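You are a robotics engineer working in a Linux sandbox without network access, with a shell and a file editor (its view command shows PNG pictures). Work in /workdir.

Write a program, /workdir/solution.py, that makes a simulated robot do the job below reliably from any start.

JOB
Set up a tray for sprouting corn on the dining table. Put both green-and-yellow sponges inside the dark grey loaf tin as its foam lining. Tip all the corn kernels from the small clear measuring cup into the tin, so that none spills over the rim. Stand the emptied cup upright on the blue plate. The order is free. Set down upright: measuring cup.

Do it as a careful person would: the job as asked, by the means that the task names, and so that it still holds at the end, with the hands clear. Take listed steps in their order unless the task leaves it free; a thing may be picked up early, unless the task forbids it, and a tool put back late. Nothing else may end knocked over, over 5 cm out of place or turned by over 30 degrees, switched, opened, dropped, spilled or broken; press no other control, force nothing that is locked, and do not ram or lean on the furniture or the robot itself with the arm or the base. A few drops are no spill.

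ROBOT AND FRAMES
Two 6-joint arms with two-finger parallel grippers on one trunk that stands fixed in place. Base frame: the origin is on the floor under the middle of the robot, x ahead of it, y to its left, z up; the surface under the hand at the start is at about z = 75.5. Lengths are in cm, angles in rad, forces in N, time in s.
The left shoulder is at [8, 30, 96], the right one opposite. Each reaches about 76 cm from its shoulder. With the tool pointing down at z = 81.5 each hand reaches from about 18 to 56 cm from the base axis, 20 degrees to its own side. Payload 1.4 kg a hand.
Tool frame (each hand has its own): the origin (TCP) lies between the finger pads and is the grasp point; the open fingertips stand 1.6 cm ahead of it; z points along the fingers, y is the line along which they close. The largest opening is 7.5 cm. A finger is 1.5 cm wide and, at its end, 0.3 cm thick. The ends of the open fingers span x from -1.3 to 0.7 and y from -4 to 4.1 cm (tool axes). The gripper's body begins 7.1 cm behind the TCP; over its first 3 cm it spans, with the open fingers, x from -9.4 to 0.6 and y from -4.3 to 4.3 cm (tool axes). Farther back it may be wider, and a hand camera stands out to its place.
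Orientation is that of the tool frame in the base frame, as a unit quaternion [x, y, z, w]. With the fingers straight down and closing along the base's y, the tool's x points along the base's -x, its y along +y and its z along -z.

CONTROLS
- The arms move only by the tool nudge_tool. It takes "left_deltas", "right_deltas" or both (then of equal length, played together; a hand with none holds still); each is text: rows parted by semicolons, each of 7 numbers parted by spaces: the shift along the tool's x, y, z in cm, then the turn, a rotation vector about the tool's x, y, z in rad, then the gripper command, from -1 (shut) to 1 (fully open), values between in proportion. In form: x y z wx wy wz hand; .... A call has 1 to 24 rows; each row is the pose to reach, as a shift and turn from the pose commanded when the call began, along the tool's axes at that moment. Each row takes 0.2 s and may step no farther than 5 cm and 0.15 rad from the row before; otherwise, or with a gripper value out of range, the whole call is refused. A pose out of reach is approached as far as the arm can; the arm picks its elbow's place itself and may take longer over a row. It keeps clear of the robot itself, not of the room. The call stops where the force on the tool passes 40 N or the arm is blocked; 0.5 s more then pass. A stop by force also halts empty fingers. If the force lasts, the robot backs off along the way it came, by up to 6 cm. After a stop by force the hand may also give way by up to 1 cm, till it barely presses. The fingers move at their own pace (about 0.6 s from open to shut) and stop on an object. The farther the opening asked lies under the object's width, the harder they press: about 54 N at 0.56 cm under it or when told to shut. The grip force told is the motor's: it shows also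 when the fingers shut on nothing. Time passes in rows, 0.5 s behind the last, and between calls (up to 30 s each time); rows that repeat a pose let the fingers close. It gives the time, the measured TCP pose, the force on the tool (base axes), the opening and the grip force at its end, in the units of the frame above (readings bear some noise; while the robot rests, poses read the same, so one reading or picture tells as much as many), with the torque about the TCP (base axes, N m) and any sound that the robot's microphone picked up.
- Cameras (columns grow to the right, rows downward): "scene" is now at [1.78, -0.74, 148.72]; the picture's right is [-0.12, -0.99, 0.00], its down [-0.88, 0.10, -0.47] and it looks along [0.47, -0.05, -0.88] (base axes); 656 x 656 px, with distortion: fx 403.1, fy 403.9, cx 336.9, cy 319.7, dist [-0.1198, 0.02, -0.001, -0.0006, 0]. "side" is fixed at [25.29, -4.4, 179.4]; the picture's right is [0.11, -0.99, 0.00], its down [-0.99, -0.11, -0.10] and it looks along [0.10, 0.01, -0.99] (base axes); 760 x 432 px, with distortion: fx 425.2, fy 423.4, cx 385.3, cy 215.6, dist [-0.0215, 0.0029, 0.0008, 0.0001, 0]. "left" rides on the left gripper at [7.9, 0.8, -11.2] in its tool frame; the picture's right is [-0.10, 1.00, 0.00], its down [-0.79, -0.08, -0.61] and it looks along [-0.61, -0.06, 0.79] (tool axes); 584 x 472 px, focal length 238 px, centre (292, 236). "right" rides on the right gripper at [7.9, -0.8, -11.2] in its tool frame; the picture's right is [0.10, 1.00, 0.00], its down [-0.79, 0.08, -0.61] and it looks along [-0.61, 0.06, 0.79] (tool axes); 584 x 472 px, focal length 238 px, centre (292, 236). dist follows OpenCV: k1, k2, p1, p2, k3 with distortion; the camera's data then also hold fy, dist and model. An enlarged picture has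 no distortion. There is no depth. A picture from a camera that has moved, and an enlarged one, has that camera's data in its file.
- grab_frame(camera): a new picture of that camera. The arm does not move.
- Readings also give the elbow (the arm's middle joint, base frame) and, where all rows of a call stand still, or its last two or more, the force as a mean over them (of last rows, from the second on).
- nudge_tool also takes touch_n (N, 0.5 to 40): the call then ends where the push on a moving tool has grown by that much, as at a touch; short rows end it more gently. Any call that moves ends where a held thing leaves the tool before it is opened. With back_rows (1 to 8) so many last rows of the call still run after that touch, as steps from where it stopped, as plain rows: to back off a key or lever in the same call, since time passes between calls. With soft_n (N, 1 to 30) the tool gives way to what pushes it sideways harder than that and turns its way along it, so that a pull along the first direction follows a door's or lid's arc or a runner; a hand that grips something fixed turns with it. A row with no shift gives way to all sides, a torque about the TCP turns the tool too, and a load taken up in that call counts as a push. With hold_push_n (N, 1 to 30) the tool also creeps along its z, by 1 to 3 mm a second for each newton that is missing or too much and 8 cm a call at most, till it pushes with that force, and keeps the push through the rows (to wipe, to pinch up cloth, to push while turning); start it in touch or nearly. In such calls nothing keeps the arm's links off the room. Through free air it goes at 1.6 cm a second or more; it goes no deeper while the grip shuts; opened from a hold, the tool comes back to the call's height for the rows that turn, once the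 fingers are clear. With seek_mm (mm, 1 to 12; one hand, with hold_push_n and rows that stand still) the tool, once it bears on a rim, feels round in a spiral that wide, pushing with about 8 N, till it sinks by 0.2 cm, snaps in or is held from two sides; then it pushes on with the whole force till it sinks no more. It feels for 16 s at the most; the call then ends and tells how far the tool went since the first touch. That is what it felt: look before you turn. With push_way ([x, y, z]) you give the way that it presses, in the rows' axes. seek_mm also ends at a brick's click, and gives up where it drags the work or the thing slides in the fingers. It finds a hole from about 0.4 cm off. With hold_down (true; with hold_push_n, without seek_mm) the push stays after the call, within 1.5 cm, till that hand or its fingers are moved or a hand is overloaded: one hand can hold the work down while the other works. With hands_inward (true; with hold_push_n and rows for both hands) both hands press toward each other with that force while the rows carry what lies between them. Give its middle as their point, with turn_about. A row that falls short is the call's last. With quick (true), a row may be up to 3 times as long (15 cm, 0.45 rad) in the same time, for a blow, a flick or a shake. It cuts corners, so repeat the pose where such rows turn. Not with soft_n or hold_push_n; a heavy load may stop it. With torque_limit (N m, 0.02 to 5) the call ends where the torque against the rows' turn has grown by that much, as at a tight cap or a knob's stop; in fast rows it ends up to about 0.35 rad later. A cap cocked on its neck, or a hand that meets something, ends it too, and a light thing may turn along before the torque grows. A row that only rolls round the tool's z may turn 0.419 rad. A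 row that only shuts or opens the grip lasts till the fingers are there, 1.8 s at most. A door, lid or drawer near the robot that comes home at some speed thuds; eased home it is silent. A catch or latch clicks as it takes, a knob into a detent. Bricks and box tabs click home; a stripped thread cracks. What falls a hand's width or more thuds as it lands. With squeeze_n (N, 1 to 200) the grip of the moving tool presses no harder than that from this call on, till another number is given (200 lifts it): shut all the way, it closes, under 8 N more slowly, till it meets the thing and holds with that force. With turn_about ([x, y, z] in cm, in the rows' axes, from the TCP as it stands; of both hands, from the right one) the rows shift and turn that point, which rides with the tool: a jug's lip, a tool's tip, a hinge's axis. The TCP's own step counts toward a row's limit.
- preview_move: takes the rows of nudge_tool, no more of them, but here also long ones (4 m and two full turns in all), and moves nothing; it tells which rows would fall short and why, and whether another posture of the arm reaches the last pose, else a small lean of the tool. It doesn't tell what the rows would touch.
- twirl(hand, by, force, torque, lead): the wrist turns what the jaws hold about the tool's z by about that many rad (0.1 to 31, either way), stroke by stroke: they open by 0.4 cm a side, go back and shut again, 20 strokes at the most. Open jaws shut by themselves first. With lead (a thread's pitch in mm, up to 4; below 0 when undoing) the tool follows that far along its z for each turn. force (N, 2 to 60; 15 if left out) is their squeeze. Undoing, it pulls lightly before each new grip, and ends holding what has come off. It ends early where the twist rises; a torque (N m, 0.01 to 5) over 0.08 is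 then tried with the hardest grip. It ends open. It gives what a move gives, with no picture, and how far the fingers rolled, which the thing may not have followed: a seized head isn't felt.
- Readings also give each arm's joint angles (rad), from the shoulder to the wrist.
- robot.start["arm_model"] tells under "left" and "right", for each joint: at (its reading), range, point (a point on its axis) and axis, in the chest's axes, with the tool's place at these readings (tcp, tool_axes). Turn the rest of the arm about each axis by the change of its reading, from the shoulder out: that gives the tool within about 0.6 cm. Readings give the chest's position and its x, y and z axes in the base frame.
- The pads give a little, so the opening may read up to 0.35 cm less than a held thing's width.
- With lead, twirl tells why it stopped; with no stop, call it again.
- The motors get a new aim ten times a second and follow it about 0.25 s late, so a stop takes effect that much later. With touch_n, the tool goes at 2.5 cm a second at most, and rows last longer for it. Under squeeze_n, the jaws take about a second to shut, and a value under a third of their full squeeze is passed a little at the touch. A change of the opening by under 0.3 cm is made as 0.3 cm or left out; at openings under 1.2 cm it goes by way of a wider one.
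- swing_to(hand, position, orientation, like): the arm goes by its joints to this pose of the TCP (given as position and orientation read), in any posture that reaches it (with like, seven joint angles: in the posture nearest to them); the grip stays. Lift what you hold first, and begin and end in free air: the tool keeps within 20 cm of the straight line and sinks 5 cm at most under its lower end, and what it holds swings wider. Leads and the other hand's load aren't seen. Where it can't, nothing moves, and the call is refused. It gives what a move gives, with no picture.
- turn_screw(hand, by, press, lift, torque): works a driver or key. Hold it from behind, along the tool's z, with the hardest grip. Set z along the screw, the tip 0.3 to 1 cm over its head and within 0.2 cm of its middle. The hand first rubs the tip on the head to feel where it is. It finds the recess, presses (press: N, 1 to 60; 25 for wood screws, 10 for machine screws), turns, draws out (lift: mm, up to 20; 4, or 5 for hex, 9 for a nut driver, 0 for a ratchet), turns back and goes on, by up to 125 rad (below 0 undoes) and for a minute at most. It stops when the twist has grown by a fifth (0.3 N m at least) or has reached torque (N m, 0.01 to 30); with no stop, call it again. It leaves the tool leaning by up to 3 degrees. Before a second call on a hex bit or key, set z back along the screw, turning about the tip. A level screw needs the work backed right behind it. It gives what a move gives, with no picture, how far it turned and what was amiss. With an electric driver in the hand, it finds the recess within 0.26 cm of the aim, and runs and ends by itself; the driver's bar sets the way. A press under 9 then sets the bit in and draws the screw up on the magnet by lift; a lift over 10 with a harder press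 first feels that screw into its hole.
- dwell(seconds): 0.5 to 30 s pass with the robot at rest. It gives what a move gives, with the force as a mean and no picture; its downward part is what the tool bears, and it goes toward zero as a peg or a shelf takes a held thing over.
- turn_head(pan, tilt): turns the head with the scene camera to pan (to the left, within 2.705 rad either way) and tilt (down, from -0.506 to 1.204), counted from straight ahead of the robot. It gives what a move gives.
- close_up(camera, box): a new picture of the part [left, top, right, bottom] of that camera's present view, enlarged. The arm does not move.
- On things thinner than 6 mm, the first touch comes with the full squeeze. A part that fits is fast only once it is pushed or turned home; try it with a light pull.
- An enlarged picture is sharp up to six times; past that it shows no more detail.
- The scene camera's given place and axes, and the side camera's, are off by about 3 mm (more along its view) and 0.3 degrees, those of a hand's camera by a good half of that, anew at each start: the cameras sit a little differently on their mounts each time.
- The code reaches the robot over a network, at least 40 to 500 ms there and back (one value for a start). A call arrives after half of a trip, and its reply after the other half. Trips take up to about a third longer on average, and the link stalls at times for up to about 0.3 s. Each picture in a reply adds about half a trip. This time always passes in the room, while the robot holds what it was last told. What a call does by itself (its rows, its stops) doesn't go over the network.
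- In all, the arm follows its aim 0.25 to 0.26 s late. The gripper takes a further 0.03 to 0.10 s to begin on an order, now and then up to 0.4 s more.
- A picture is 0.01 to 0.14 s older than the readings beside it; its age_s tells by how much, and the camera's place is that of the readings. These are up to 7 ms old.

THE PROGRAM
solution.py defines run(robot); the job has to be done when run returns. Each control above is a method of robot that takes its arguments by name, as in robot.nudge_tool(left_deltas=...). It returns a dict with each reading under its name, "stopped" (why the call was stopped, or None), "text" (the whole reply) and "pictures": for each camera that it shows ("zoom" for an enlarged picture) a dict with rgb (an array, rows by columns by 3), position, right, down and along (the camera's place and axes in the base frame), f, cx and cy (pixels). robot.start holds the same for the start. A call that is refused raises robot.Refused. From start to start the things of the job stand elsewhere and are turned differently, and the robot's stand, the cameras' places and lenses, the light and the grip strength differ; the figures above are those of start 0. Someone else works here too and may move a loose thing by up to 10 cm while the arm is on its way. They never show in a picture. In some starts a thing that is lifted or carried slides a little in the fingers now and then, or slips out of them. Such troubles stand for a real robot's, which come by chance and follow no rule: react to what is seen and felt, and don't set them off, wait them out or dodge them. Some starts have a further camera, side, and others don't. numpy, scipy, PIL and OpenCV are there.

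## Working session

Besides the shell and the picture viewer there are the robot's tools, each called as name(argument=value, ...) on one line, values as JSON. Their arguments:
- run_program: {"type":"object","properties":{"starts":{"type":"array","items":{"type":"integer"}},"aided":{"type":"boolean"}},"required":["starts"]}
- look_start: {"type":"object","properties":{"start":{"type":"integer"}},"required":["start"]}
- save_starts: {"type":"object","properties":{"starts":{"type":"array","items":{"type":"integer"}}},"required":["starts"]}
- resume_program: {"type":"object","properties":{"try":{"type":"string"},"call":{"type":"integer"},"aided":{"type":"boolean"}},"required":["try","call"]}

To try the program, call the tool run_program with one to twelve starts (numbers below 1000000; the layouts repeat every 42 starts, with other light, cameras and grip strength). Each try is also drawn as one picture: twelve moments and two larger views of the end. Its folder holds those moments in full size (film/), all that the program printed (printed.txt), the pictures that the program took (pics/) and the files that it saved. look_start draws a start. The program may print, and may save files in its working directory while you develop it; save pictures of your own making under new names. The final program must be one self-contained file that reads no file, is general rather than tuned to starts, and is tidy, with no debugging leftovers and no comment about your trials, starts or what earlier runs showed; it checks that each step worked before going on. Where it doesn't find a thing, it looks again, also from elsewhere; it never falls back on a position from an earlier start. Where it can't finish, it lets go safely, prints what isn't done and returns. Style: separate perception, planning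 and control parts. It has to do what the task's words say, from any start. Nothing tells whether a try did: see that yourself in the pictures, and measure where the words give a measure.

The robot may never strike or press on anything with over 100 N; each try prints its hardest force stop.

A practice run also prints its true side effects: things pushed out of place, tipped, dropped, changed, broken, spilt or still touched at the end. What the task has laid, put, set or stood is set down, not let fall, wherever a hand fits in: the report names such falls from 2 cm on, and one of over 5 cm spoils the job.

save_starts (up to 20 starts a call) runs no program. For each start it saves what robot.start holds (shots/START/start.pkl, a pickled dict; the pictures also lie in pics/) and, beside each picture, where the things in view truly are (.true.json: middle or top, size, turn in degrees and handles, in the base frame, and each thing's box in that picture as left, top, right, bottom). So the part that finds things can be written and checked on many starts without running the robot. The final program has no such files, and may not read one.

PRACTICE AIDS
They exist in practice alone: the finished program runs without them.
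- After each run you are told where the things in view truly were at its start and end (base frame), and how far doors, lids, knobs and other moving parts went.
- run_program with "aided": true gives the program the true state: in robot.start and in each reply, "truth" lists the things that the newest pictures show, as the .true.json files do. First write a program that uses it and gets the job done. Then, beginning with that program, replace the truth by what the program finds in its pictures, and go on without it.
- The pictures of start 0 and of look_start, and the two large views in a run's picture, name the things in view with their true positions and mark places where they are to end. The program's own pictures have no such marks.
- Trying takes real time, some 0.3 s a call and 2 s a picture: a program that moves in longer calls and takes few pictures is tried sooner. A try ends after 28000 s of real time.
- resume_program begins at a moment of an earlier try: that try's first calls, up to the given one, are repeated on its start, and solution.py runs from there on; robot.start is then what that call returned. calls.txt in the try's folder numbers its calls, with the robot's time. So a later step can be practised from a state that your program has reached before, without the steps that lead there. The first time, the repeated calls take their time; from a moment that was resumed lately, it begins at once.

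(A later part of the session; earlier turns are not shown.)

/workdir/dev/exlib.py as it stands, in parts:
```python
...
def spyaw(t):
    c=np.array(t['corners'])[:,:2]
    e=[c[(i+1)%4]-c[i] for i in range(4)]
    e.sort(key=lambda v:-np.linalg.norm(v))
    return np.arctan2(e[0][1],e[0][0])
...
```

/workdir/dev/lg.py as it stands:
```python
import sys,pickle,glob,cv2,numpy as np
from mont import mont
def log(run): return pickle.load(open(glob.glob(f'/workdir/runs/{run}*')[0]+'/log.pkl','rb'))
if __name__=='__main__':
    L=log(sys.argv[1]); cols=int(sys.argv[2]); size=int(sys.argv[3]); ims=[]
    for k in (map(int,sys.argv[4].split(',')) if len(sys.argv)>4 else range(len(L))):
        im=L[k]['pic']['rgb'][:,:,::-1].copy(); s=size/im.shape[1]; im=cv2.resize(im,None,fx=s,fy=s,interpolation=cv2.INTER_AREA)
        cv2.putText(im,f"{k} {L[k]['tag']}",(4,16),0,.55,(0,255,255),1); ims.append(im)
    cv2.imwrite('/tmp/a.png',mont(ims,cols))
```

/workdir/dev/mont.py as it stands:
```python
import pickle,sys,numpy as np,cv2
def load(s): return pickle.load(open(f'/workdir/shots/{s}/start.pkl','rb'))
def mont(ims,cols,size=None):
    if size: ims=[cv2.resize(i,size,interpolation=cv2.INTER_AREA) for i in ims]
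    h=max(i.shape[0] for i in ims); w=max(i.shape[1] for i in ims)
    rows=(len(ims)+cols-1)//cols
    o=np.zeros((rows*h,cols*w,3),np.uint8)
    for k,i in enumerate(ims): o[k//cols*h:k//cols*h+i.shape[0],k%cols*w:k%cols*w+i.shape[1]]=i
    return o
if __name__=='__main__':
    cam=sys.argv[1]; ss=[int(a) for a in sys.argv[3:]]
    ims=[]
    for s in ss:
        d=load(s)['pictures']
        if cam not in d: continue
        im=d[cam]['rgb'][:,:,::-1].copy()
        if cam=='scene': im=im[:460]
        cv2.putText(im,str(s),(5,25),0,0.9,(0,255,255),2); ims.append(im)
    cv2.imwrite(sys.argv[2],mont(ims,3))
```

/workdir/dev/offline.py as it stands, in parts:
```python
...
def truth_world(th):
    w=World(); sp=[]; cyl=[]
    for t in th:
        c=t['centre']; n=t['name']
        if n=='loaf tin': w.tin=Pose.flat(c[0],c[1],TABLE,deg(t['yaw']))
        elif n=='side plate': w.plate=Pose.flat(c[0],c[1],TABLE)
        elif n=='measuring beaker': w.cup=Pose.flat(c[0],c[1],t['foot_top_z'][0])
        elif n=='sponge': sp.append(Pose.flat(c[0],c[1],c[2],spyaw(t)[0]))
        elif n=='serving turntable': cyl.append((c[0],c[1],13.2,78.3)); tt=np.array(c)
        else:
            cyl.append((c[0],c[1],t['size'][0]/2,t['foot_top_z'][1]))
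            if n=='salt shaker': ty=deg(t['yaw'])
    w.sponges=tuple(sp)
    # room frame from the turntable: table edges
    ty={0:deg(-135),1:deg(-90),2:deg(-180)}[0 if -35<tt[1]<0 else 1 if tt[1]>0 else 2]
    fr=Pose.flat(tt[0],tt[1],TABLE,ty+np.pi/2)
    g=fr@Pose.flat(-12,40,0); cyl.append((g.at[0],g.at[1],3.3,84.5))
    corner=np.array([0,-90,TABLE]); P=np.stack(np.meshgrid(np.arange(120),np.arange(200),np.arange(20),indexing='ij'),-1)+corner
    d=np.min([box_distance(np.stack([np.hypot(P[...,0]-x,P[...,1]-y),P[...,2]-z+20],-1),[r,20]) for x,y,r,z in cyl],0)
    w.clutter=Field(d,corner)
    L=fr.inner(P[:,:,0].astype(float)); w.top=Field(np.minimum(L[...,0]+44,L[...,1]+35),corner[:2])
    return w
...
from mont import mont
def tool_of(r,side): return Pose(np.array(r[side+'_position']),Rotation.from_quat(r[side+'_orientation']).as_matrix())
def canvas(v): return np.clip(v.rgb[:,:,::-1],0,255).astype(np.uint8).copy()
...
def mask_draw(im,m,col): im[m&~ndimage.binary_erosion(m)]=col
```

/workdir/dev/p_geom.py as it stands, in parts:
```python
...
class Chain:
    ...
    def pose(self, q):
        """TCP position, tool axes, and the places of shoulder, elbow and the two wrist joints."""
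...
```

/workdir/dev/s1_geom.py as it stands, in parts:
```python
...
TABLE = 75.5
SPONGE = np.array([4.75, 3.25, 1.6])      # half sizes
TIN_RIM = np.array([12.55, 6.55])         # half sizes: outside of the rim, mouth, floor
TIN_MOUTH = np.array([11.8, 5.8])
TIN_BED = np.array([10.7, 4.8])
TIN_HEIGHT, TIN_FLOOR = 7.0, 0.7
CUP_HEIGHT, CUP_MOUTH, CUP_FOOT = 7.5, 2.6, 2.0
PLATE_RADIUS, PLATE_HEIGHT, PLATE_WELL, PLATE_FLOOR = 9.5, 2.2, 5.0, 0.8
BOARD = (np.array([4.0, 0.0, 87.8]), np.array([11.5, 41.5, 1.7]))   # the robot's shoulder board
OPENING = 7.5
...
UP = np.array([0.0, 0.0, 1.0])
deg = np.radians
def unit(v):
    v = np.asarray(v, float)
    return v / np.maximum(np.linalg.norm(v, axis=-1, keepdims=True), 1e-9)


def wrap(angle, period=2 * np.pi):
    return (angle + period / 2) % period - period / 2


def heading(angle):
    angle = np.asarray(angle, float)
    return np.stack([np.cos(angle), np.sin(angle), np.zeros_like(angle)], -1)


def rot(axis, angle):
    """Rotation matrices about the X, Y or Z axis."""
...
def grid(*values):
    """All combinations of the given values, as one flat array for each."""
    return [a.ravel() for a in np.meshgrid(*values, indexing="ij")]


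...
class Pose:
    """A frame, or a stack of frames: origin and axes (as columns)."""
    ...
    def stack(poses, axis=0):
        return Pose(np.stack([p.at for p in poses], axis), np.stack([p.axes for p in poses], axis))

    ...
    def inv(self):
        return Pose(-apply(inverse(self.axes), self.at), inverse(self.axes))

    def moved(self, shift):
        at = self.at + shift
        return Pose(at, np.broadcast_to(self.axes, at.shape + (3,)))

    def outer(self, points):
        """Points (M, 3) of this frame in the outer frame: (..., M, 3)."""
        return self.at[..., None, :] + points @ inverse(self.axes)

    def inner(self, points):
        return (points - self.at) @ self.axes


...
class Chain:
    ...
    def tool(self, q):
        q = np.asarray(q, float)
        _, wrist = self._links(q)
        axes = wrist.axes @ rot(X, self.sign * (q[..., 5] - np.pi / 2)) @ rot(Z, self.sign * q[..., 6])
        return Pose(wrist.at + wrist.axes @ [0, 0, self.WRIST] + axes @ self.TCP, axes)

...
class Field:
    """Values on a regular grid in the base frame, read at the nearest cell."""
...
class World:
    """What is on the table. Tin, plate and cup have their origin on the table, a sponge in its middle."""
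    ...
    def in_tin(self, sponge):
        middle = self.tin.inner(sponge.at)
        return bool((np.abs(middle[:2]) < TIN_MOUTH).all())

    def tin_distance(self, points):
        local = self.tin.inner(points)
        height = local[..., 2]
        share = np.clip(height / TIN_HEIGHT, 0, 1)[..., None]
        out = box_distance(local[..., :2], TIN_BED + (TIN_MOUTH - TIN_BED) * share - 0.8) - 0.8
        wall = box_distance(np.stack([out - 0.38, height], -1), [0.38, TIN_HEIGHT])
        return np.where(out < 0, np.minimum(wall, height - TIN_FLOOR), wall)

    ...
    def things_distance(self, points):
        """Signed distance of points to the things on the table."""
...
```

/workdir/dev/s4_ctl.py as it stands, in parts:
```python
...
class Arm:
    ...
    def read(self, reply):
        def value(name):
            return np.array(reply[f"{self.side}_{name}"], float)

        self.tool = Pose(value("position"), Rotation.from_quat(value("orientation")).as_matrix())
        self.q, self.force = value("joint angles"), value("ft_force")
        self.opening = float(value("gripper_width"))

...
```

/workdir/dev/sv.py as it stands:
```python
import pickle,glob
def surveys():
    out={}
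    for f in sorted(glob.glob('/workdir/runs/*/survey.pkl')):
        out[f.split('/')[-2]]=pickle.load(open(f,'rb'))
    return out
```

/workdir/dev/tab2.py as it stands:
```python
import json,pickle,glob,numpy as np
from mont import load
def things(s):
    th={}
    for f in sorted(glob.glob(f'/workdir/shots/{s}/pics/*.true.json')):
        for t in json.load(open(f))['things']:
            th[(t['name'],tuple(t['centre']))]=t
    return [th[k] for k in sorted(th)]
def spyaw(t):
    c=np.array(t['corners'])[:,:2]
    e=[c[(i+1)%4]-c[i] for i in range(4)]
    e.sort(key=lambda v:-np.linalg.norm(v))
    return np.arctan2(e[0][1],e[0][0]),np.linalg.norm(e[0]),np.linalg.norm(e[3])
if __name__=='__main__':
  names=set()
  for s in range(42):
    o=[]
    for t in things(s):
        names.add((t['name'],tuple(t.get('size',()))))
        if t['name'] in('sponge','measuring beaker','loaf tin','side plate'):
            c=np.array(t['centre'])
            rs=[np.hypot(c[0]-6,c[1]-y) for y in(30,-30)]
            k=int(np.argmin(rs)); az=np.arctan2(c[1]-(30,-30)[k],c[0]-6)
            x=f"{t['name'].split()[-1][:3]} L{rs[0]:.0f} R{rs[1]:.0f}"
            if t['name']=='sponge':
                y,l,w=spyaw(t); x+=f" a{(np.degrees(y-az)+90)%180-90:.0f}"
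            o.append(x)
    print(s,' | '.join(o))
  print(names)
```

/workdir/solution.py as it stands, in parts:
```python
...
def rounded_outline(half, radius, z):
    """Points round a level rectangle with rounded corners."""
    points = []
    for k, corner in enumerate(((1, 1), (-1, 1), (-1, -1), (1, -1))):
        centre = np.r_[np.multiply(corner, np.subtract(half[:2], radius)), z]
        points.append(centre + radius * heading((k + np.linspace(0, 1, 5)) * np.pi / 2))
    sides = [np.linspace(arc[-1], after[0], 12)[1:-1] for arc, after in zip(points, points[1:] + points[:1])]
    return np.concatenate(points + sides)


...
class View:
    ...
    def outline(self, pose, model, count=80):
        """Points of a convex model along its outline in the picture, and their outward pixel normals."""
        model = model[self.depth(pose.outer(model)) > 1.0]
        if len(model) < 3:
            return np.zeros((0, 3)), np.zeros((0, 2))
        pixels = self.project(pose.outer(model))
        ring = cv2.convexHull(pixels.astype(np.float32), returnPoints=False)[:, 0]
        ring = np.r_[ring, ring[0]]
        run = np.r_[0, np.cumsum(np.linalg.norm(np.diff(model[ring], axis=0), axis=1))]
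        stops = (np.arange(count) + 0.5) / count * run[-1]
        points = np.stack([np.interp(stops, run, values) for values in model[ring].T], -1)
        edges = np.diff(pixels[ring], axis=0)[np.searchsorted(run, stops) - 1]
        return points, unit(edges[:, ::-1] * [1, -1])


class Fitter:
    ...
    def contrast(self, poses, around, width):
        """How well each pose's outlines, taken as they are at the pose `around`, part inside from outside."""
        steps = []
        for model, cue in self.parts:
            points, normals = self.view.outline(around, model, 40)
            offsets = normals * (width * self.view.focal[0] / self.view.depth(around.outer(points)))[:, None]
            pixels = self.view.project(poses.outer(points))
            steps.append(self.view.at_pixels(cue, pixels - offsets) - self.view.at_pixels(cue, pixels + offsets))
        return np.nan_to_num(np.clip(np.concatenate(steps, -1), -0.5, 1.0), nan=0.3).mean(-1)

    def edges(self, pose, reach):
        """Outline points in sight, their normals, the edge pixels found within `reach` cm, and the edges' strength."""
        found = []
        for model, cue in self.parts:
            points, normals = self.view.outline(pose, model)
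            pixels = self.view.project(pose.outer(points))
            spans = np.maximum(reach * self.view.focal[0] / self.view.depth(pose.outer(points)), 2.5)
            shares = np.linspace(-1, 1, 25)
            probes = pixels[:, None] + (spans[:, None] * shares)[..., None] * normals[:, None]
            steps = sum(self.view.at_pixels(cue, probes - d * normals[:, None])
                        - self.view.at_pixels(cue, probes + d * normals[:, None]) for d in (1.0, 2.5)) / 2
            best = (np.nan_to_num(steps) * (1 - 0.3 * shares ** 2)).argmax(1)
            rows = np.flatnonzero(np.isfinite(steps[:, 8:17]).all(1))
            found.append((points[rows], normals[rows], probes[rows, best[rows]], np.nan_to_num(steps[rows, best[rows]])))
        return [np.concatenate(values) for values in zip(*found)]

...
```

View /tmp/a.png

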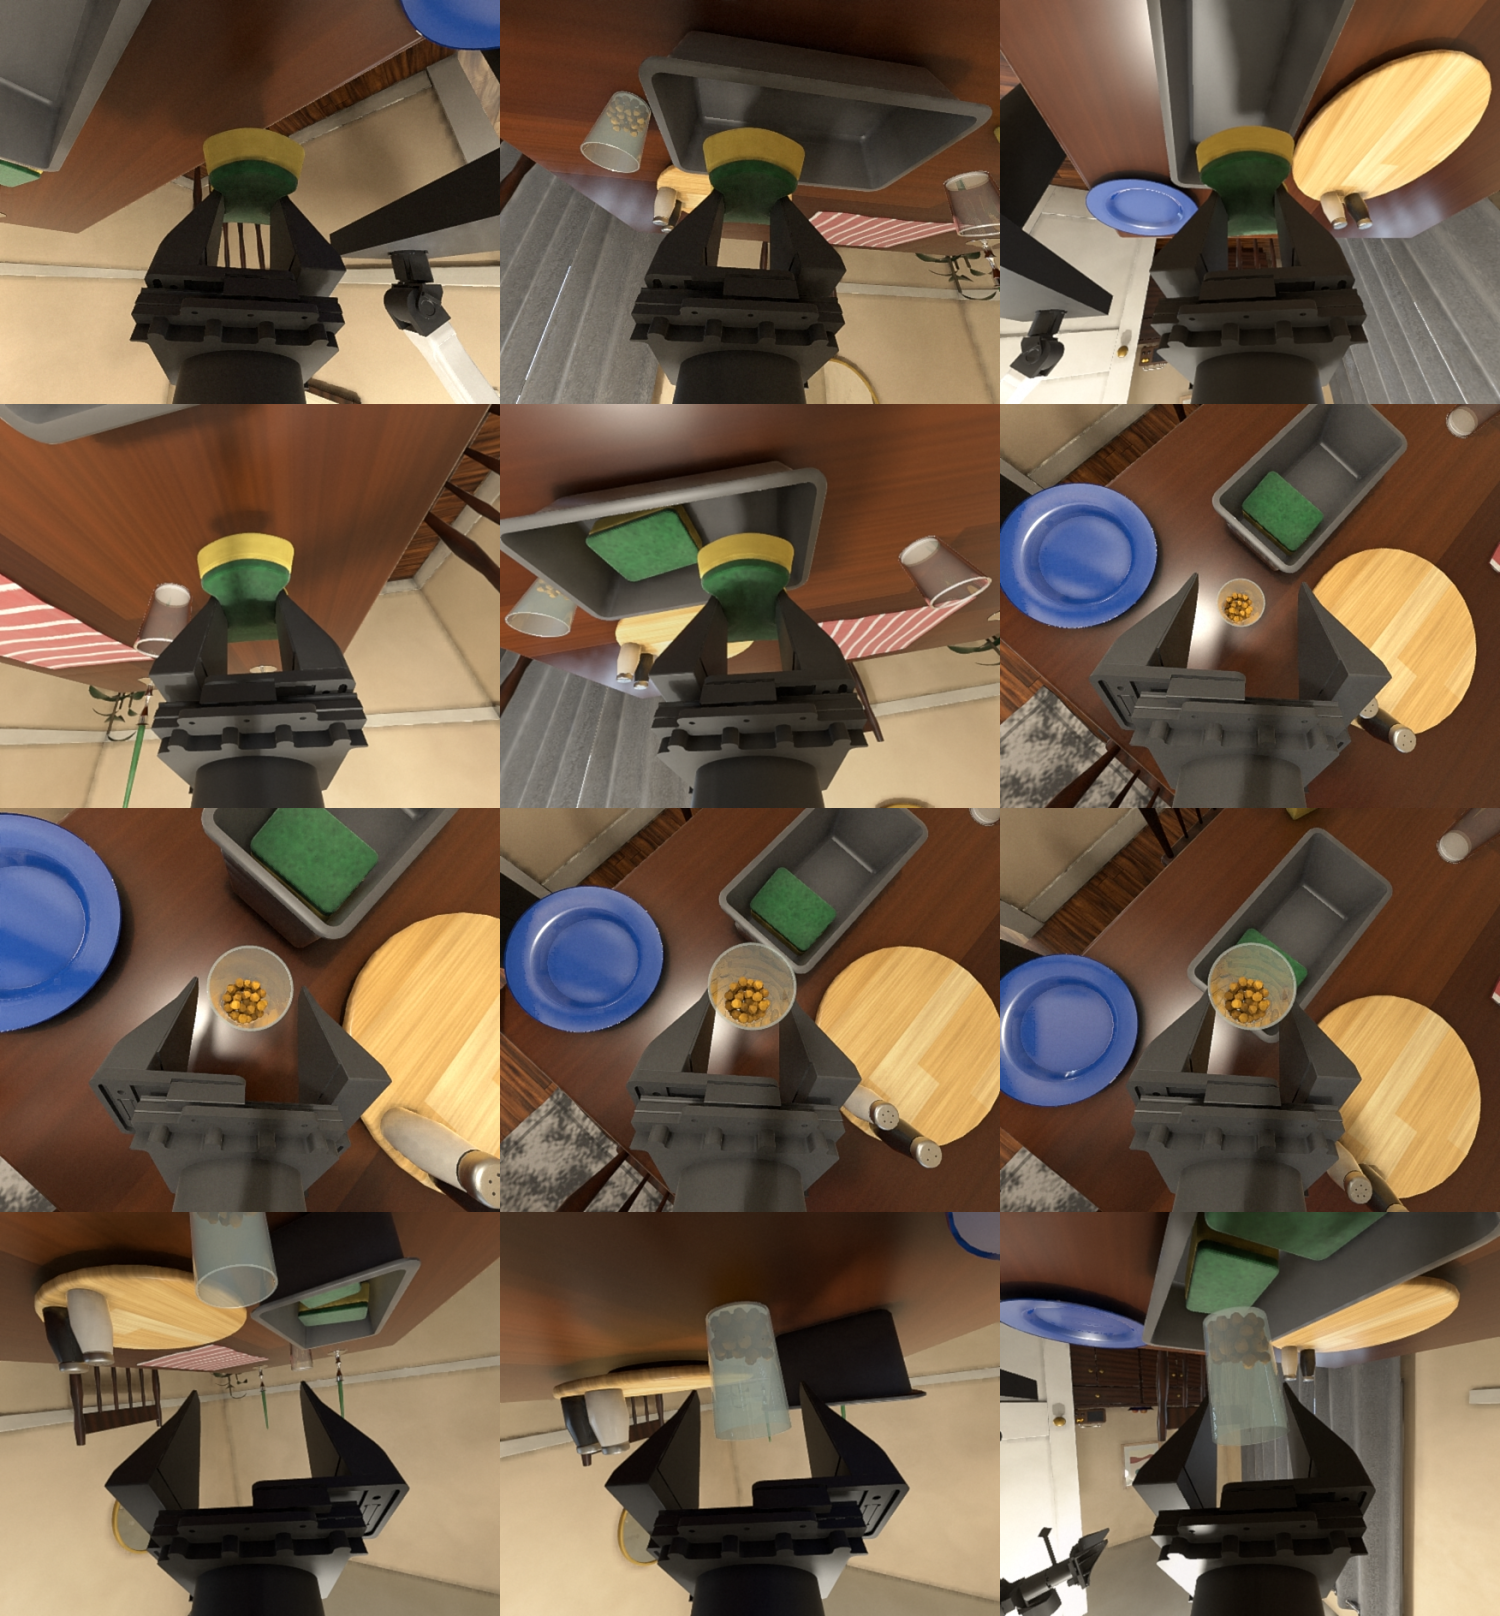

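```bash
cd /workdir/dev; cat > s2_see.py <<'E'
# ======================================================================================
# Perception
# ======================================================================================

def rounded_outline(half, radius, z):
    """Points round a level rectangle with rounded corners."""
    points = []
    for k, corner in enumerate(((1, 1), (-1, 1), (-1, -1), (1, -1))):
        centre = np.r_[np.multiply(corner, np.subtract(half[:2], radius)), z]
        points.append(centre + radius * heading((k + np.linspace(0, 1, 5)) * np.pi / 2))
    sides = [np.linspace(arc[-1], after[0], 12)[1:-1] for arc, after in zip(points, points[1:] + points[:1])]
    return np.concatenate(points + sides)


def circle(radius, z):
    return radius * heading(np.arange(40) * np.pi / 20) + z * UP


def solid(*outlines):
    return np.concatenate(outlines)


def block(xs, ys, zs):
    return np.stack(grid(xs, ys, zs), -1).astype(float)


def grown(mask, cells):
    """A mask grown by so many cells, or shrunk where that is below zero."""
    disc = cv2.getStructuringElement(cv2.MORPH_ELLIPSE, (2 * abs(cells) + 1,) * 2)
    return (cv2.dilate if cells > 0 else cv2.erode)(mask.astype(np.uint8), disc).astype(bool)


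def patches(mask, least):
    """The connected parts of a mask that have at least so many cells."""
    labels, count = ndimage.label(mask)
    return [labels == k for k in range(1, count + 1) if (labels == k).sum() >= least]


def filled(mask):
    """The convex hull of a mask."""
    hull = np.zeros(mask.shape, np.uint8)
    if mask.any():
        cv2.fillConvexPoly(hull, cv2.convexHull(np.argwhere(mask)[:, ::-1].astype(np.int32)), 1)
    return hull.astype(bool)


SPONGE_PAD = solid(rounded_outline(SPONGE - 0.05, 0.8, 1.1), rounded_outline(SPONGE - 0.15, 0.8, SPONGE[2]))
SPONGE_BODY = solid(SPONGE_PAD, rounded_outline(SPONGE, 0.8, 0.9), rounded_outline(SPONGE, 0.8, -1.3),
                    rounded_outline(SPONGE - 0.25, 0.8, -SPONGE[2]))
TIN_OPENING = rounded_outline(TIN_MOUTH, 1.3, TIN_HEIGHT)
TIN_BODY = solid(rounded_outline(TIN_RIM - 0.1, 2.0, TIN_HEIGHT - 0.1), rounded_outline(TIN_RIM - 0.05, 2.0, TIN_HEIGHT - 0.45),
                 rounded_outline(TIN_BED + 0.1, 1.4, 0.1))
CUP_BODY = solid(circle(CUP_MOUTH - 0.1, CUP_HEIGHT), circle(CUP_FOOT, 0.0))
PLATE_BODY = solid(circle(PLATE_RADIUS, PLATE_HEIGHT - 0.1), circle(PLATE_RADIUS - 0.1, PLATE_HEIGHT - 0.4),
                   circle(PLATE_WELL + 0.7, 0.0))

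# A thing's look: convex solids in its own frame, each with the colour cue that steps up at its outline.
SPONGE_LOOK = ((SPONGE_PAD, "green"), (SPONGE_BODY, "foam"))
TIN_LOOK = ((TIN_BODY, "grey"),)
CUP_LOOK = ((CUP_BODY, "grey"),)
NEAR_CUP_LOOK = ((CUP_BODY, "any"),)
PLATE_LOOK = ((PLATE_BODY, "cool"),)

PLAN = np.stack(np.meshgrid(np.arange(10.0, 111.0), np.arange(-85.0, 86.0), [TABLE], indexing="ij"), -1)[:, :, 0]


class View:
    """A picture without lens distortion and colour cast, with its camera's place and its colour cues."""

    def __init__(self, picture, gains=(1.0, 1.0, 1.0)):
        self.frame = Pose(np.asarray(picture["position"], float),
                          np.stack([picture["right"], picture["down"], picture["along"]], 1).astype(float))
        self.focal = np.array([picture["f"], picture.get("fy") or picture["f"]], float)
        self.centre = np.array([picture["cx"], picture["cy"]], float) - 0.5
        rgb = np.asarray(picture["rgb"], np.uint8)
        if picture.get("dist") is not None:
            lens = np.array([[self.focal[0], 0, self.centre[0]], [0, self.focal[1], self.centre[1]], [0, 0, 1]])
            rgb = cv2.undistort(rgb, lens, np.asarray(picture["dist"], float))
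        self.rgb = (cv2.GaussianBlur(rgb.astype(np.float32), (0, 0), 0.8) + 3.0) * np.float32(gains)
        self.shape = rgb.shape[:2]
        self.hidden = np.zeros(self.shape, bool)
        r, g, b = np.moveaxis(np.log(self.rgb), -1, 0)
        self.light, self.red, self.blue, self.foam = (r + g + b) / 3, r - g, b - r, 2 * g - r - b
        self.cues = {"green": np.clip((g - np.maximum(r, b) + 0.05) / 0.3, 0, 1),
                     "foam": np.clip((self.foam - 0.05) / 0.45, 0, 1),
                     "cool": self.blue / 0.6,
                     "grey": -np.abs(self.blue - 0.1) / 0.5,
                     "any": np.stack([self.light / 0.6, self.blue / 0.5, self.foam / 0.5], -1)}

    def gains_for(self, grey_points):
        """Colour gains that make the given points grey."""
        colours = self.sample(self.rgb, grey_points[self.sees(grey_points)])
        return 1.0 / np.median(colours / colours.mean(-1, keepdims=True), 0) if len(colours) else np.ones(3)

    def hide_gripper(self, tool, opening):
        """Mark the pixels of a hand camera that its own hand covers."""
        parts = [block([-9.4, 0.7], [-4.8, 4.8], [-8.6, -5.8]), block([-4.4, -1.4], [-3.0, 3.0], [-12.0, -8.0])]
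        for side in (-1, 1):
            parts.append(solid(block([-1.0, 0.6], side * (opening / 2 + np.array([0.0, 0.3])), [1.7]),
                               block([-9.4, 0.6], side * (opening / 2 + np.array([0.2, 2.7])), [-7.0, -4.5])))
        self.hidden |= grown(np.logical_or.reduce([self.silhouette(tool.outer(part)) for part in parts]), 3)

    def hide_spheres(self, centres, radii):
        mask = np.zeros(self.shape, np.uint8)
        for pixel, depth, radius in zip(self.project(centres), self.depth(centres), radii):
            if depth > 2 * radius:
                cv2.circle(mask, tuple(int(u) for u in pixel), int(radius * self.focal[0] / depth), 1, -1)
        self.hidden |= mask.astype(bool)

    def project(self, points):
        local = self.frame.inner(points)
        return local[..., :2] / np.maximum(local[..., 2:], 0.5) * self.focal + self.centre

    def depth(self, points):
        return self.frame.inner(points)[..., 2]

    def sees(self, points):
        pixels = self.project(points)
        return ((pixels >= 0) & (pixels <= np.array(self.shape[::-1]) - 1)).all(-1) & (self.depth(points) > 1.0)

    @staticmethod
    def at_pixels(image, pixels, outside=np.nan):
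        flat = pixels.reshape(-1, 2).astype(np.float32)
        padded = np.resize(flat, (len(flat) // 512 + 1, 512, 2))
        values = cv2.remap(image.astype(np.float32, copy=False), padded, None, cv2.INTER_LINEAR,
                           borderMode=cv2.BORDER_CONSTANT, borderValue=(outside,) * 3)
        return values.reshape((-1,) + image.shape[2:])[:len(flat)].reshape(pixels.shape[:-1] + image.shape[2:])

    def sample(self, image, points):
        return self.at_pixels(image, self.project(points), 0.0)

    def from_above(self, mask, height):
        """The cells of the table's plan whose point at this height lies in a mask."""
        return self.sample(mask & ~self.hidden, PLAN + height * UP) > 0.5

    def silhouette(self, points):
        mask = np.zeros(self.shape, np.uint8)
        points = points[self.depth(points) > 0.5]
        if len(points):
            cv2.fillConvexPoly(mask, cv2.convexHull((self.project(points) * 8).astype(np.int32)), 1, shift=3)
        return mask.astype(bool)

    def outline(self, pose, model, count=80):
        """Points of a convex model along its outline in the picture, and their outward pixel normals."""
        model = model[self.depth(pose.outer(model)) > 1.0]
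        if len(model) < 3:
            return np.zeros((0, 3)), np.zeros((0, 2))
        pixels = self.project(pose.outer(model))
        ring = cv2.convexHull(pixels.astype(np.float32), returnPoints=False)[:, 0]
        ring = np.r_[ring, ring[0]]
        run = np.r_[0, np.cumsum(np.linalg.norm(np.diff(model[ring], axis=0), axis=1))]
        stops = (np.arange(count) + 0.5) / count * run[-1]
        points = np.stack([np.interp(stops, run, values) for values in model[ring].T], -1)
        edges = np.diff(pixels[ring], axis=0)[np.searchsorted(run, stops) - 1]
        return points, unit(edges[:, ::-1] * [1, -1])


@dataclass
class Fit:
    pose: Pose
    support: float = 0.0      # the share of the outline in sight that the picture bears out
    in_sight: float = 0.0     # the share of the outline that is in sight

    @property
    def quality(self):
        return self.support * np.sqrt(self.in_sight)


class Fitter:
    """Fits a thing's outlines to a view. Its six values are a shift and a turn about the origin of `frame`."""

    def __init__(self, view, look, hidden=False):
        self.view = view
        shown = np.where(view.hidden | hidden, np.nan, 1.0).astype(np.float32)[..., None]
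        self.parts = [(model, shown * np.atleast_3d(view.cues[cue])) for model, cue in look]

    @staticmethod
    def changed(pose, changes, frame):
        return frame @ Pose(changes[..., :3], Rotation.from_rotvec(changes[..., 3:]).as_matrix()) @ frame.inv() @ pose

    def step(self, cue, pixels, offsets):
        """How much a cue rises from outside to inside; of several channels, how much they change."""
        change = self.view.at_pixels(cue, pixels - offsets) - self.view.at_pixels(cue, pixels + offsets)
        return change[..., 0] if change.shape[-1] == 1 else np.linalg.norm(change, axis=-1)

    def contrast(self, poses, around, width):
        """How well each pose's outlines, taken as they are at the pose `around`, part inside from outside."""
        total = np.zeros(len(poses))
        for model, cue in self.parts:
            points, normals = self.view.outline(around, model, 40)
            offsets = normals * (width * self.view.focal[0] / self.view.depth(around.outer(points)))[:, None]
            steps = self.step(cue, self.view.project(poses.outer(points)), offsets)
            total += np.nan_to_num(np.clip(steps, -0.5, 1.0), nan=0.3).sum(-1)
        return total / (40 * len(self.parts))

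    def edges(self, pose, reach):
        """Outline points in sight, their normals, the edge pixels found within `reach` cm, and the edges' strength."""
        found = []
        for model, cue in self.parts:
            points, normals = self.view.outline(pose, model)
            pixels = self.view.project(pose.outer(points))
            spans = np.maximum(reach * self.view.focal[0] / self.view.depth(pose.outer(points)), 2.5)
            shares = np.linspace(-1, 1, 25)
            probes = pixels[:, None] + (spans[:, None] * shares)[..., None] * normals[:, None]
            steps = sum(self.step(cue, probes, offset * normals[:, None]) for offset in (1.0, 2.5)) / 2
            best = (np.nan_to_num(steps) * (1 - 0.3 * shares ** 2)).argmax(1)
            rows = np.flatnonzero(np.isfinite(steps[:, 8:17]).all(1))
            found.append((points[rows], normals[rows], probes[rows, best[rows]], np.nan_to_num(steps[rows, best[rows]])))
        return [np.concatenate(values) for values in zip(*found)]

    def fit(self, guess, spread, frame=None):
        """The best pose near a guess; `spread` tells how far each of the six values is likely to be off."""
        frame = Pose(guess.at) if frame is None else frame
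        spread = np.asarray(spread, float)
        values = np.zeros(6)
        for step, width in ((0.8, 0.9), (0.3, 0.45)):
            x, y, z, yaw = grid(np.arange(-3, 4), np.arange(-3, 4), np.arange(-1, 2), np.arange(-2, 3))
            tried = values + step * np.stack([x, y, z, 0 * x, 0 * x, yaw], -1)
            score = self.contrast(self.changed(guess, tried * spread, frame), self.changed(guess, values * spread, frame), width)
            values = tried[(score - 0.005 * (tried ** 2).sum(1)).argmax()]
        for reach in (0.8, 0.5, 0.3, 0.3):
            points, normals, pixels, strength = self.edges(self.changed(guess, values * spread, frame), reach)
            if len(points) < 6:
                return Fit(guess)
            sizes = self.view.depth(guess.outer(points)) / self.view.focal[0]
            for _ in range(3):
                poses = self.changed(guess, (values + 0.01 * np.r_[np.zeros((1, 6)), np.eye(6)]) * spread, frame)
                misses = ((self.view.project(poses.outer(points)) - pixels) * normals).sum(-1) / np.hypot(1.0, 0.07 / sizes)
                slopes = (misses[1:] - misses[0]) / 0.01
                weights = 0.15 * np.clip(strength / 0.4, 0, 1) ** 2 / (1 + (misses[0] * 0.2 / reach) ** 2) ** 2
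                values = values - np.linalg.solve((slopes * weights) @ slopes.T + np.eye(6), slopes @ (weights * misses[0]) + values)
        support = ((strength > 0.2) & (np.abs(misses[0]) < 1.5)).mean()
        return Fit(self.changed(guess, values * spread, frame), support, len(points) / (80 * len(self.parts)))

    def search(self, cells, stances):
        """Fits to each patch of plan cells, best first. `stances` are the thing's poses over a cell."""
        fits = []
        for patch in patches(cells, 4):
            spots = PLAN[patch]
            scores = np.array([self.contrast(stance.moved(spots), stance.moved(spots.mean(0)), 0.9) for stance in stances])
            k, spot = np.unravel_index(scores.argmax(), scores.shape)
            if scores[k, spot] > 0.35:
                fits.append(self.fit(stances[k].moved(spots[spot]), [0.6, 0.6, 0, 0, 0, 0.1]))
        return sorted(fits, key=lambda fit: -fit.quality)


def turned(count, period, height=0.0, roll=0.0):
    return [Pose(height * UP, rot(Z, yaw) @ rot(X, roll)) for yaw in np.arange(count) * period / count]


def best_pose(fits, least):
    return fits[0].pose if fits and fits[0].quality > least else None


def find_plate(view):
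    cells = grown(view.from_above(view.blue > 0.3, PLATE_HEIGHT), -3)
    return best_pose(Fitter(view, PLATE_LOOK).search(cells, turned(1, np.pi)), 0.5)


def find_tin(view):
    cells = grown(view.from_above((view.blue > -0.5) & (view.blue < 0.35) | (view.foam > 0.5), TIN_HEIGHT - 1.0), -3)
    return best_pose(Fitter(view, TIN_LOOK).search(cells, turned(24, np.pi)), 0.5)


def tin_walls(view, tin):
    """Pixels where the tin's rim or outside may hide a sponge."""
    walls = view.silhouette(tin.outer(TIN_BODY)) & ~grown(view.silhouette(tin.outer(TIN_OPENING)), -1)
    return walls & (view.foam < 0.3)


def find_sponges(view, tin):
    """The sponges in sight, lying flat or on a long edge."""
    hidden = np.zeros(view.shape, bool) if tin is None else tin_walls(view, tin)
    stances = turned(12, np.pi, SPONGE[2]) + turned(24, 2 * np.pi, SPONGE[1], np.pi / 2)
    sponges = []
    for _ in range(2):
        cells = grown(view.from_above((view.foam > 0.55) & (view.red < 0.25) & ~hidden, SPONGE[2] + 0.5), 2)
        fitter = Fitter(view, SPONGE_LOOK, hidden)
        sponge = best_pose(fitter.search(cells, stances), 0.4)
        if sponge is None:
            break
        if tin is not None and World(tin).in_tin(sponge):
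            ray = unit(view.frame.at - sponge.at)
            sponge = fitter.fit(sponge.moved(TIN_FLOOR * ray / ray[2]), [0.6, 0.6, 0.4, 0.1, 0.1, 0.1]).pose
        sponges.append(sponge)
        hidden |= view.silhouette(sponge.outer(SPONGE_BODY))
    return tuple(sponges)


def corn_area(view, cup):
    """How many square cm of corn show in a standing cup."""
    inside = view.silhouette(cup.outer(solid(circle(CUP_FOOT - 0.1, 0.3), circle(CUP_FOOT, 3.5))))
    warmth = view.foam - view.blue
    corn = inside & (view.foam > 0.1) & (warmth > np.quantile(warmth[inside], 0.2) + 0.3) if inside.any() else inside
    return corn.sum() * (view.depth(cup.at) / view.focal[0]) ** 2


def find_cup(view, world):
    """The upright cup, on the table or on the plate. Of things like it, the one with corn is taken."""
    hidden = np.zeros(view.shape, bool) if world.tin is None else view.silhouette(world.tin.outer(TIN_BODY))
    cells = view.from_above((view.cues["grey"] > -1.2) & (view.foam < 0.45) & ~grown(hidden, 2), CUP_HEIGHT / 2)
    fits = Fitter(view, CUP_LOOK).search(grown(grown(cells, -1), 1), turned(1, np.pi))
    for fit in fits:
        if world.plate is not None and world.on_plate(fit.pose):
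            fit.pose = Fitter(view, CUP_LOOK).fit(fit.pose.moved(PLATE_FLOOR * UP), [0.6, 0.6, 0, 0, 0, 0]).pose
    return fits


def find_top(view, things):
    """The plan cells of the table's top: all that lies between the things and the smooth wood round them."""
    slope = np.hypot(*np.gradient(cv2.GaussianBlur(view.light, (0, 0), 1.2)))
    rough = view.sample(cv2.blur(slope, (5, 5)), PLAN)
    near = grown(things, 8) & ~grown(things, 3)
    wood = view.from_above(view.blue < -0.5, 0.0) & (rough < 2.5 * np.quantile(rough[near], 0.3))
    parts = [patch for patch in patches(grown(wood, -1), 30) if (patch & near).any()]
    return filled(np.logical_or.reduce([things] + [grown(patch, 2) for patch in parts]))


def find_clutter(view, known, top):
    """How high other things stand on each plan cell: a bright wooden stand, and whatever stands out on it or on the table."""
    plain = np.median(view.sample(view.light, PLAN[top]))
    wood = (view.light > plain + 0.7) & (view.foam > 0.0) & (view.blue < -0.3) & (view.red < 0.4) & ~known
    heights = np.zeros(top.shape)
    for patch in patches(grown(grown(view.from_above(wood, STAND_HEIGHT) & top, -1), 1), 100):
        heights[filled(patch)] = STAND_HEIGHT
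    width = 2 * int(5.0 * view.focal[0] / np.median(view.depth(PLAN[top]))) + 1
    blue = np.where(known | view.hidden, -2.0, view.blue).astype(np.float32)
    odd = (cv2.morphologyEx(blue, cv2.MORPH_TOPHAT, np.ones((width, 1))) > 0.25) | (cv2.morphologyEx(blue, cv2.MORPH_TOPHAT, np.ones((1, width))) > 0.25)
    odd &= view.blue > -0.75
    odd = np.logical_or.reduce([filled(patch) for patch in patches(grown(grown(odd, -1), 2), 60)] + [odd & False])
    rises = np.arange(0.5, 10.0)
    columns = view.sample(odd, PLAN[:, :, None] + (heights[..., None] + rises)[..., None] * UP) > 0.5
    tall = np.cumprod(columns, -1).sum(-1) * grown(top, -2)
    return heights + np.where(tall > 3, tall, 0)
E
python3 - <<'E'
import re
s=open('/workdir/dev/s1_geom.py').read()
s=s.replace("BOARD = (np","STAND_HEIGHT = 2.8                        # of a serving stand\nBOARD = (np")
s=s.replace("""    def tin_distance(self""","""    def on_plate(self, thing):
        return bool(np.linalg.norm((thing.at - self.plate.at)[:2]) < PLATE_WELL)

    def tin_distance(self""")
s=s.replace("TIN_HEIGHT, TIN_FLOOR = 7.0, 0.7","TIN_HEIGHT, TIN_FLOOR = 7.0, 0.5").replace("9.5, 2.2, 5.0, 0.8","9.5, 2.2, 5.0, 0.6")
open('/workdir/dev/s1_geom.py','w').write(s)
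E
cat > t20.py <<'E'
from offline import *
from sv import surveys
from lg import log
S={k[4:]:(d['scene'],d['truth']) for k,d in surveys().items()}
for r in ('007_start1','007_start2'):
    for k,e in enumerate(log(r)):
        if e['cam']=='scene' and k in (5,7,10,11,25,32): S[f'{r[-6:]}.{k}']=(e['pic'],e['truth'])
ims=[]
for k,(pic,th) in S.items():
    t0=time.time()
    g=View(pic).gains_for(block(np.arange(4,14),np.arange(-18,19,2),[89.3])); v=View(pic,g)
    v.hidden|=v.silhouette(block(*(np.stack([BOARD[0]-BOARD[1],BOARD[0]+BOARD[1]]).T)))
    w=World(tin=find_tin(v),plate=find_plate(v)); w.sponges=find_sponges(v,w.tin); cups=find_cup(v,w); w.cup=best_pose(cups,.5)
    items=[(w.tin,TIN_BODY),(w.plate,PLATE_BODY),(w.cup,CUP_BODY)]+[(s,SPONGE_BODY) for s in w.sponges]
    items=[(p,m) for p,m in items if p is not None]
    known=grown(np.logical_or.reduce([v.silhouette(p.outer(m)) for p,m in items]),3)
    things=w.things_distance(PLAN+1.0*UP)<1.0
    top=find_top(v,things); H=find_clutter(v,known,top)
    out=f'{k} {time.time()-t0:.1f}s'
    for t in th:
        c=np.array(t['centre']); n=t['name']
        cand={'loaf tin':[w.tin],'side plate':[w.plate],'measuring beaker':[w.cup],'sponge':list(w.sponges)}.get(n)
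        if cand is None: continue
        cand=[p for p in cand if p is not None]
        if not cand: out+=f' {n} NONE'; continue
        p=min(cand,key=lambda p:np.linalg.norm(p.at[:2]-c[:2])); 
        yaw=deg(t['yaw']) if n=='loaf tin' else spyaw(t)[0] if n=='sponge' else None
        out+=f" {n.split()[-1][:3]}{(p.at-c)[:2].round(1)}"+('' if yaw is None else f'{np.degrees(wrap(p.yaw-yaw,np.pi)):.0f}')
    print(out,[(round(f.quality,2),round(corn_area(v,f.pose),1)) for f in cups[:3]].__repr__().replace('np.float64',''))
    P=np.stack(np.meshgrid(np.arange(110,10,-.34),np.arange(85,-85,-.34),[TABLE],indexing='ij'),-1)[:,:,0]
    im=np.clip(v.sample(v.rgb,P)[...,::-1]*1.2,0,255).astype(np.uint8).copy()
    F=lambda m:Field(m,PLAN[0,0,:2])(P)
    mask_draw(im,F(top),(0,255,0)); mask_draw(im,F(H>0),(255,0,255)); mask_draw(im,F(H>6),(0,0,255)); mask_draw(im,F(things),(255,255,0))
    cv2.putText(im,k,(4,16),0,.55,(0,255,255),1); ims.append(im)
cv2.imwrite('/tmp/a.png',mont(ims[:20],4))
E
python3 t20.py
```

```text
start2 0.8s spo[-0.5 -0.9]1 tin[-0.5 -0.8]-0 spo[-0.6 -1.2]2 bea[-0.5 -0.8] pla[-0.7 -0.8] [((1.0), (0.0)), ((0.84), (0.0)), ((0.65), (0.0))]
start11 0.7s spo[-1.1 -0.7]-0 tin[-1.2 -0.6]-0 spo[-1.6 -1.2]1 bea[-1.4 -0.6] pla[-1.2 -0.5] [((1.0), (0.0)), ((0.89), (0.0)), ((0.84), (0.0))]
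start17 0.8s spo[0. 0.]2 tin[0.1 0. ]-1 spo[0.  0.2]-1 bea[-0.1  0.1] pla[-0.1 -0. ] [((1.0), (0.0)), ((0.82), (0.0)), ((0.81), (0.0))]
start18 0.8s spo[0.  0.1]0 tin[0.1 0.2]-1 spo[-0.3  0.1]-1 bea[-0.2  0.4] pla[0.  0.3] [((0.98), (0.5)), ((0.81), (0.0)), ((0.72), (0.0))]
start24 0.5s spo[0.5 0.1]-0 tin[ 0.7 -0. ]0 spo[ 0.8 -0.1]-2 bea[ 0.3 -0.1] pla[0.1 0.1] [((1.0), (2.2)), ((0.78), (0.2)), ((0.51), (0.0))]
start26 0.7s spo[-0.2  0.2]0 tin[0.2 0.2]0 spo[-0.2  0.4]5 bea[0.  0.1] pla[-0.   0.1] [((1.0), (0.4)), ((0.82), (0.0)), ((0.81), (0.0))]
start3 0.6s spo[-0.  0.]0 tin[0.1 0. ]-1 spo[-0.2  0. ]-2 bea[-0.1  0.1] pla[-0.2  0.2] [((0.99), (0.4)), ((0.88), (0.0)), ((0.62), (0.0))]
start34 0.5s spo[-0.6 -0.1]-0 tin[-0.4 -0. ]-0 spo[-0.9 -0.1]1 bea[-0.6  0.1] pla[-0.6  0. ] [((0.99), (1.2)), ((0.86), (0.0)), ((0.59), (11.2))]
start4 0.6s spo[0.6 0.7]1 tin[1. 1.]-1 spo[1.1 1.2]-0 bea[0.7 0.6] pla[0.4 0.4] [((0.98), (0.0)), ((0.85), (0.0)), ((0.69), (0.0))]
start40 0.7s spo[-0.2 -0.2]1 tin[-0.3 -0.2]-0 spo[-0.6 -0.3]3 bea[-0.4 -0.1] pla[-0.3  0. ] [((1.0), (0.5)), ((0.86), (0.0)), ((0.71), (9.6))]
start5 0.6s spo[ 1.  -0.7]-0 tin[ 1.4 -0.8]-0 spo[ 1.3 -1. ]2 bea[ 0.8 -0.7] pla[ 0.7 -0.6] [((0.98), (2.3)), ((0.89), (0.0)), ((0.5), (0.0))]
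start6 0.8s spo[ 0.6 -0.3]-0 tin[ 0.8 -0.3]0 spo[ 0.6 -0.4]1 bea[ 0.6 -0.3] pla[ 0.5 -0.3] [((1.0), (0.0)), ((0.75), (0.0)), ((0.65), (8.3))]
start9 0.7s spo[-0.   0.4]-2 tin[0.2 0.6]-1 spo[0.2 0.6]2 bea[0.4 0.4] pla[-0.2  0.1] [((1.0), (0.0)), ((0.95), (0.0)), ((0.68), (0.0))]
start1.5 0.8s spo[ 0.8 -0.4]-1 tin[ 0.2 -0.2]-0 spo[-0.2 -0.3]2 bea[ 0.  -0.2] pla[ 0.1 -0.1] [((1.0), (1.0)), ((0.72), (0.0)), ((0.72), (0.0))]
start1.7 0.8s spo[ 0.8 -0.4]-1 tin[ 0.2 -0.2]-0 spo[-0.  -0.3]0 bea[ 0.  -0.2] pla[ 0.1 -0.1] [((1.0), (1.0)), ((0.76), (0.0)), ((0.75), (0.0))]
start1.10 0.8s spo[ 0.8 -0.4]-1 tin[ 0.2 -0.2]-0 spo[-0.  -0.3]1 bea[ 0.  -0.1] pla[ 0.1 -0.1] [((1.0), (1.1)), ((0.74), (0.0)), ((0.72), (0.0))]
start1.32 0.8s spo[ 0.8 -0.5]-0 tin[ 0.2 -0.2]-0 spo[ 0.1 -0.6]0 bea[ 0.4 -0.3] side plate NONE [((1.0), (0.0)), ((0.79), (0.0)), ((0.74), (0.0))]
start2.5 0.8s spo[-0.4 -0.8]0 tin[-0.5 -0.8]-0 spo[-0.6 -1.2]2 bea[-0.6 -0.8] pla[-0.7 -0.8] [((1.0), (0.0)), ((0.84), (0.0)), ((0.7), (0.0))]
start2.11 0.8s spo[-0.4 -0.8]-0 tin[-0.5 -0.8]-0 spo[-0.3 -0.7]-4 bea[-0.5 -0.8] pla[-0.7 -0.8] [((1.0), (0.0)), ((0.82), (0.0)), ((0.65), (0.0))]
start2.25 0.8s spo[-0.1 -0.7]2 tin[-22.8 -54.3]0 spo[ 0.3 -0.3]-5 bea[-0.2 -0.6] side plate NONE [((0.91), (0.0)), ((0.84), (0.0)), ((0.71), (0.0))]
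```

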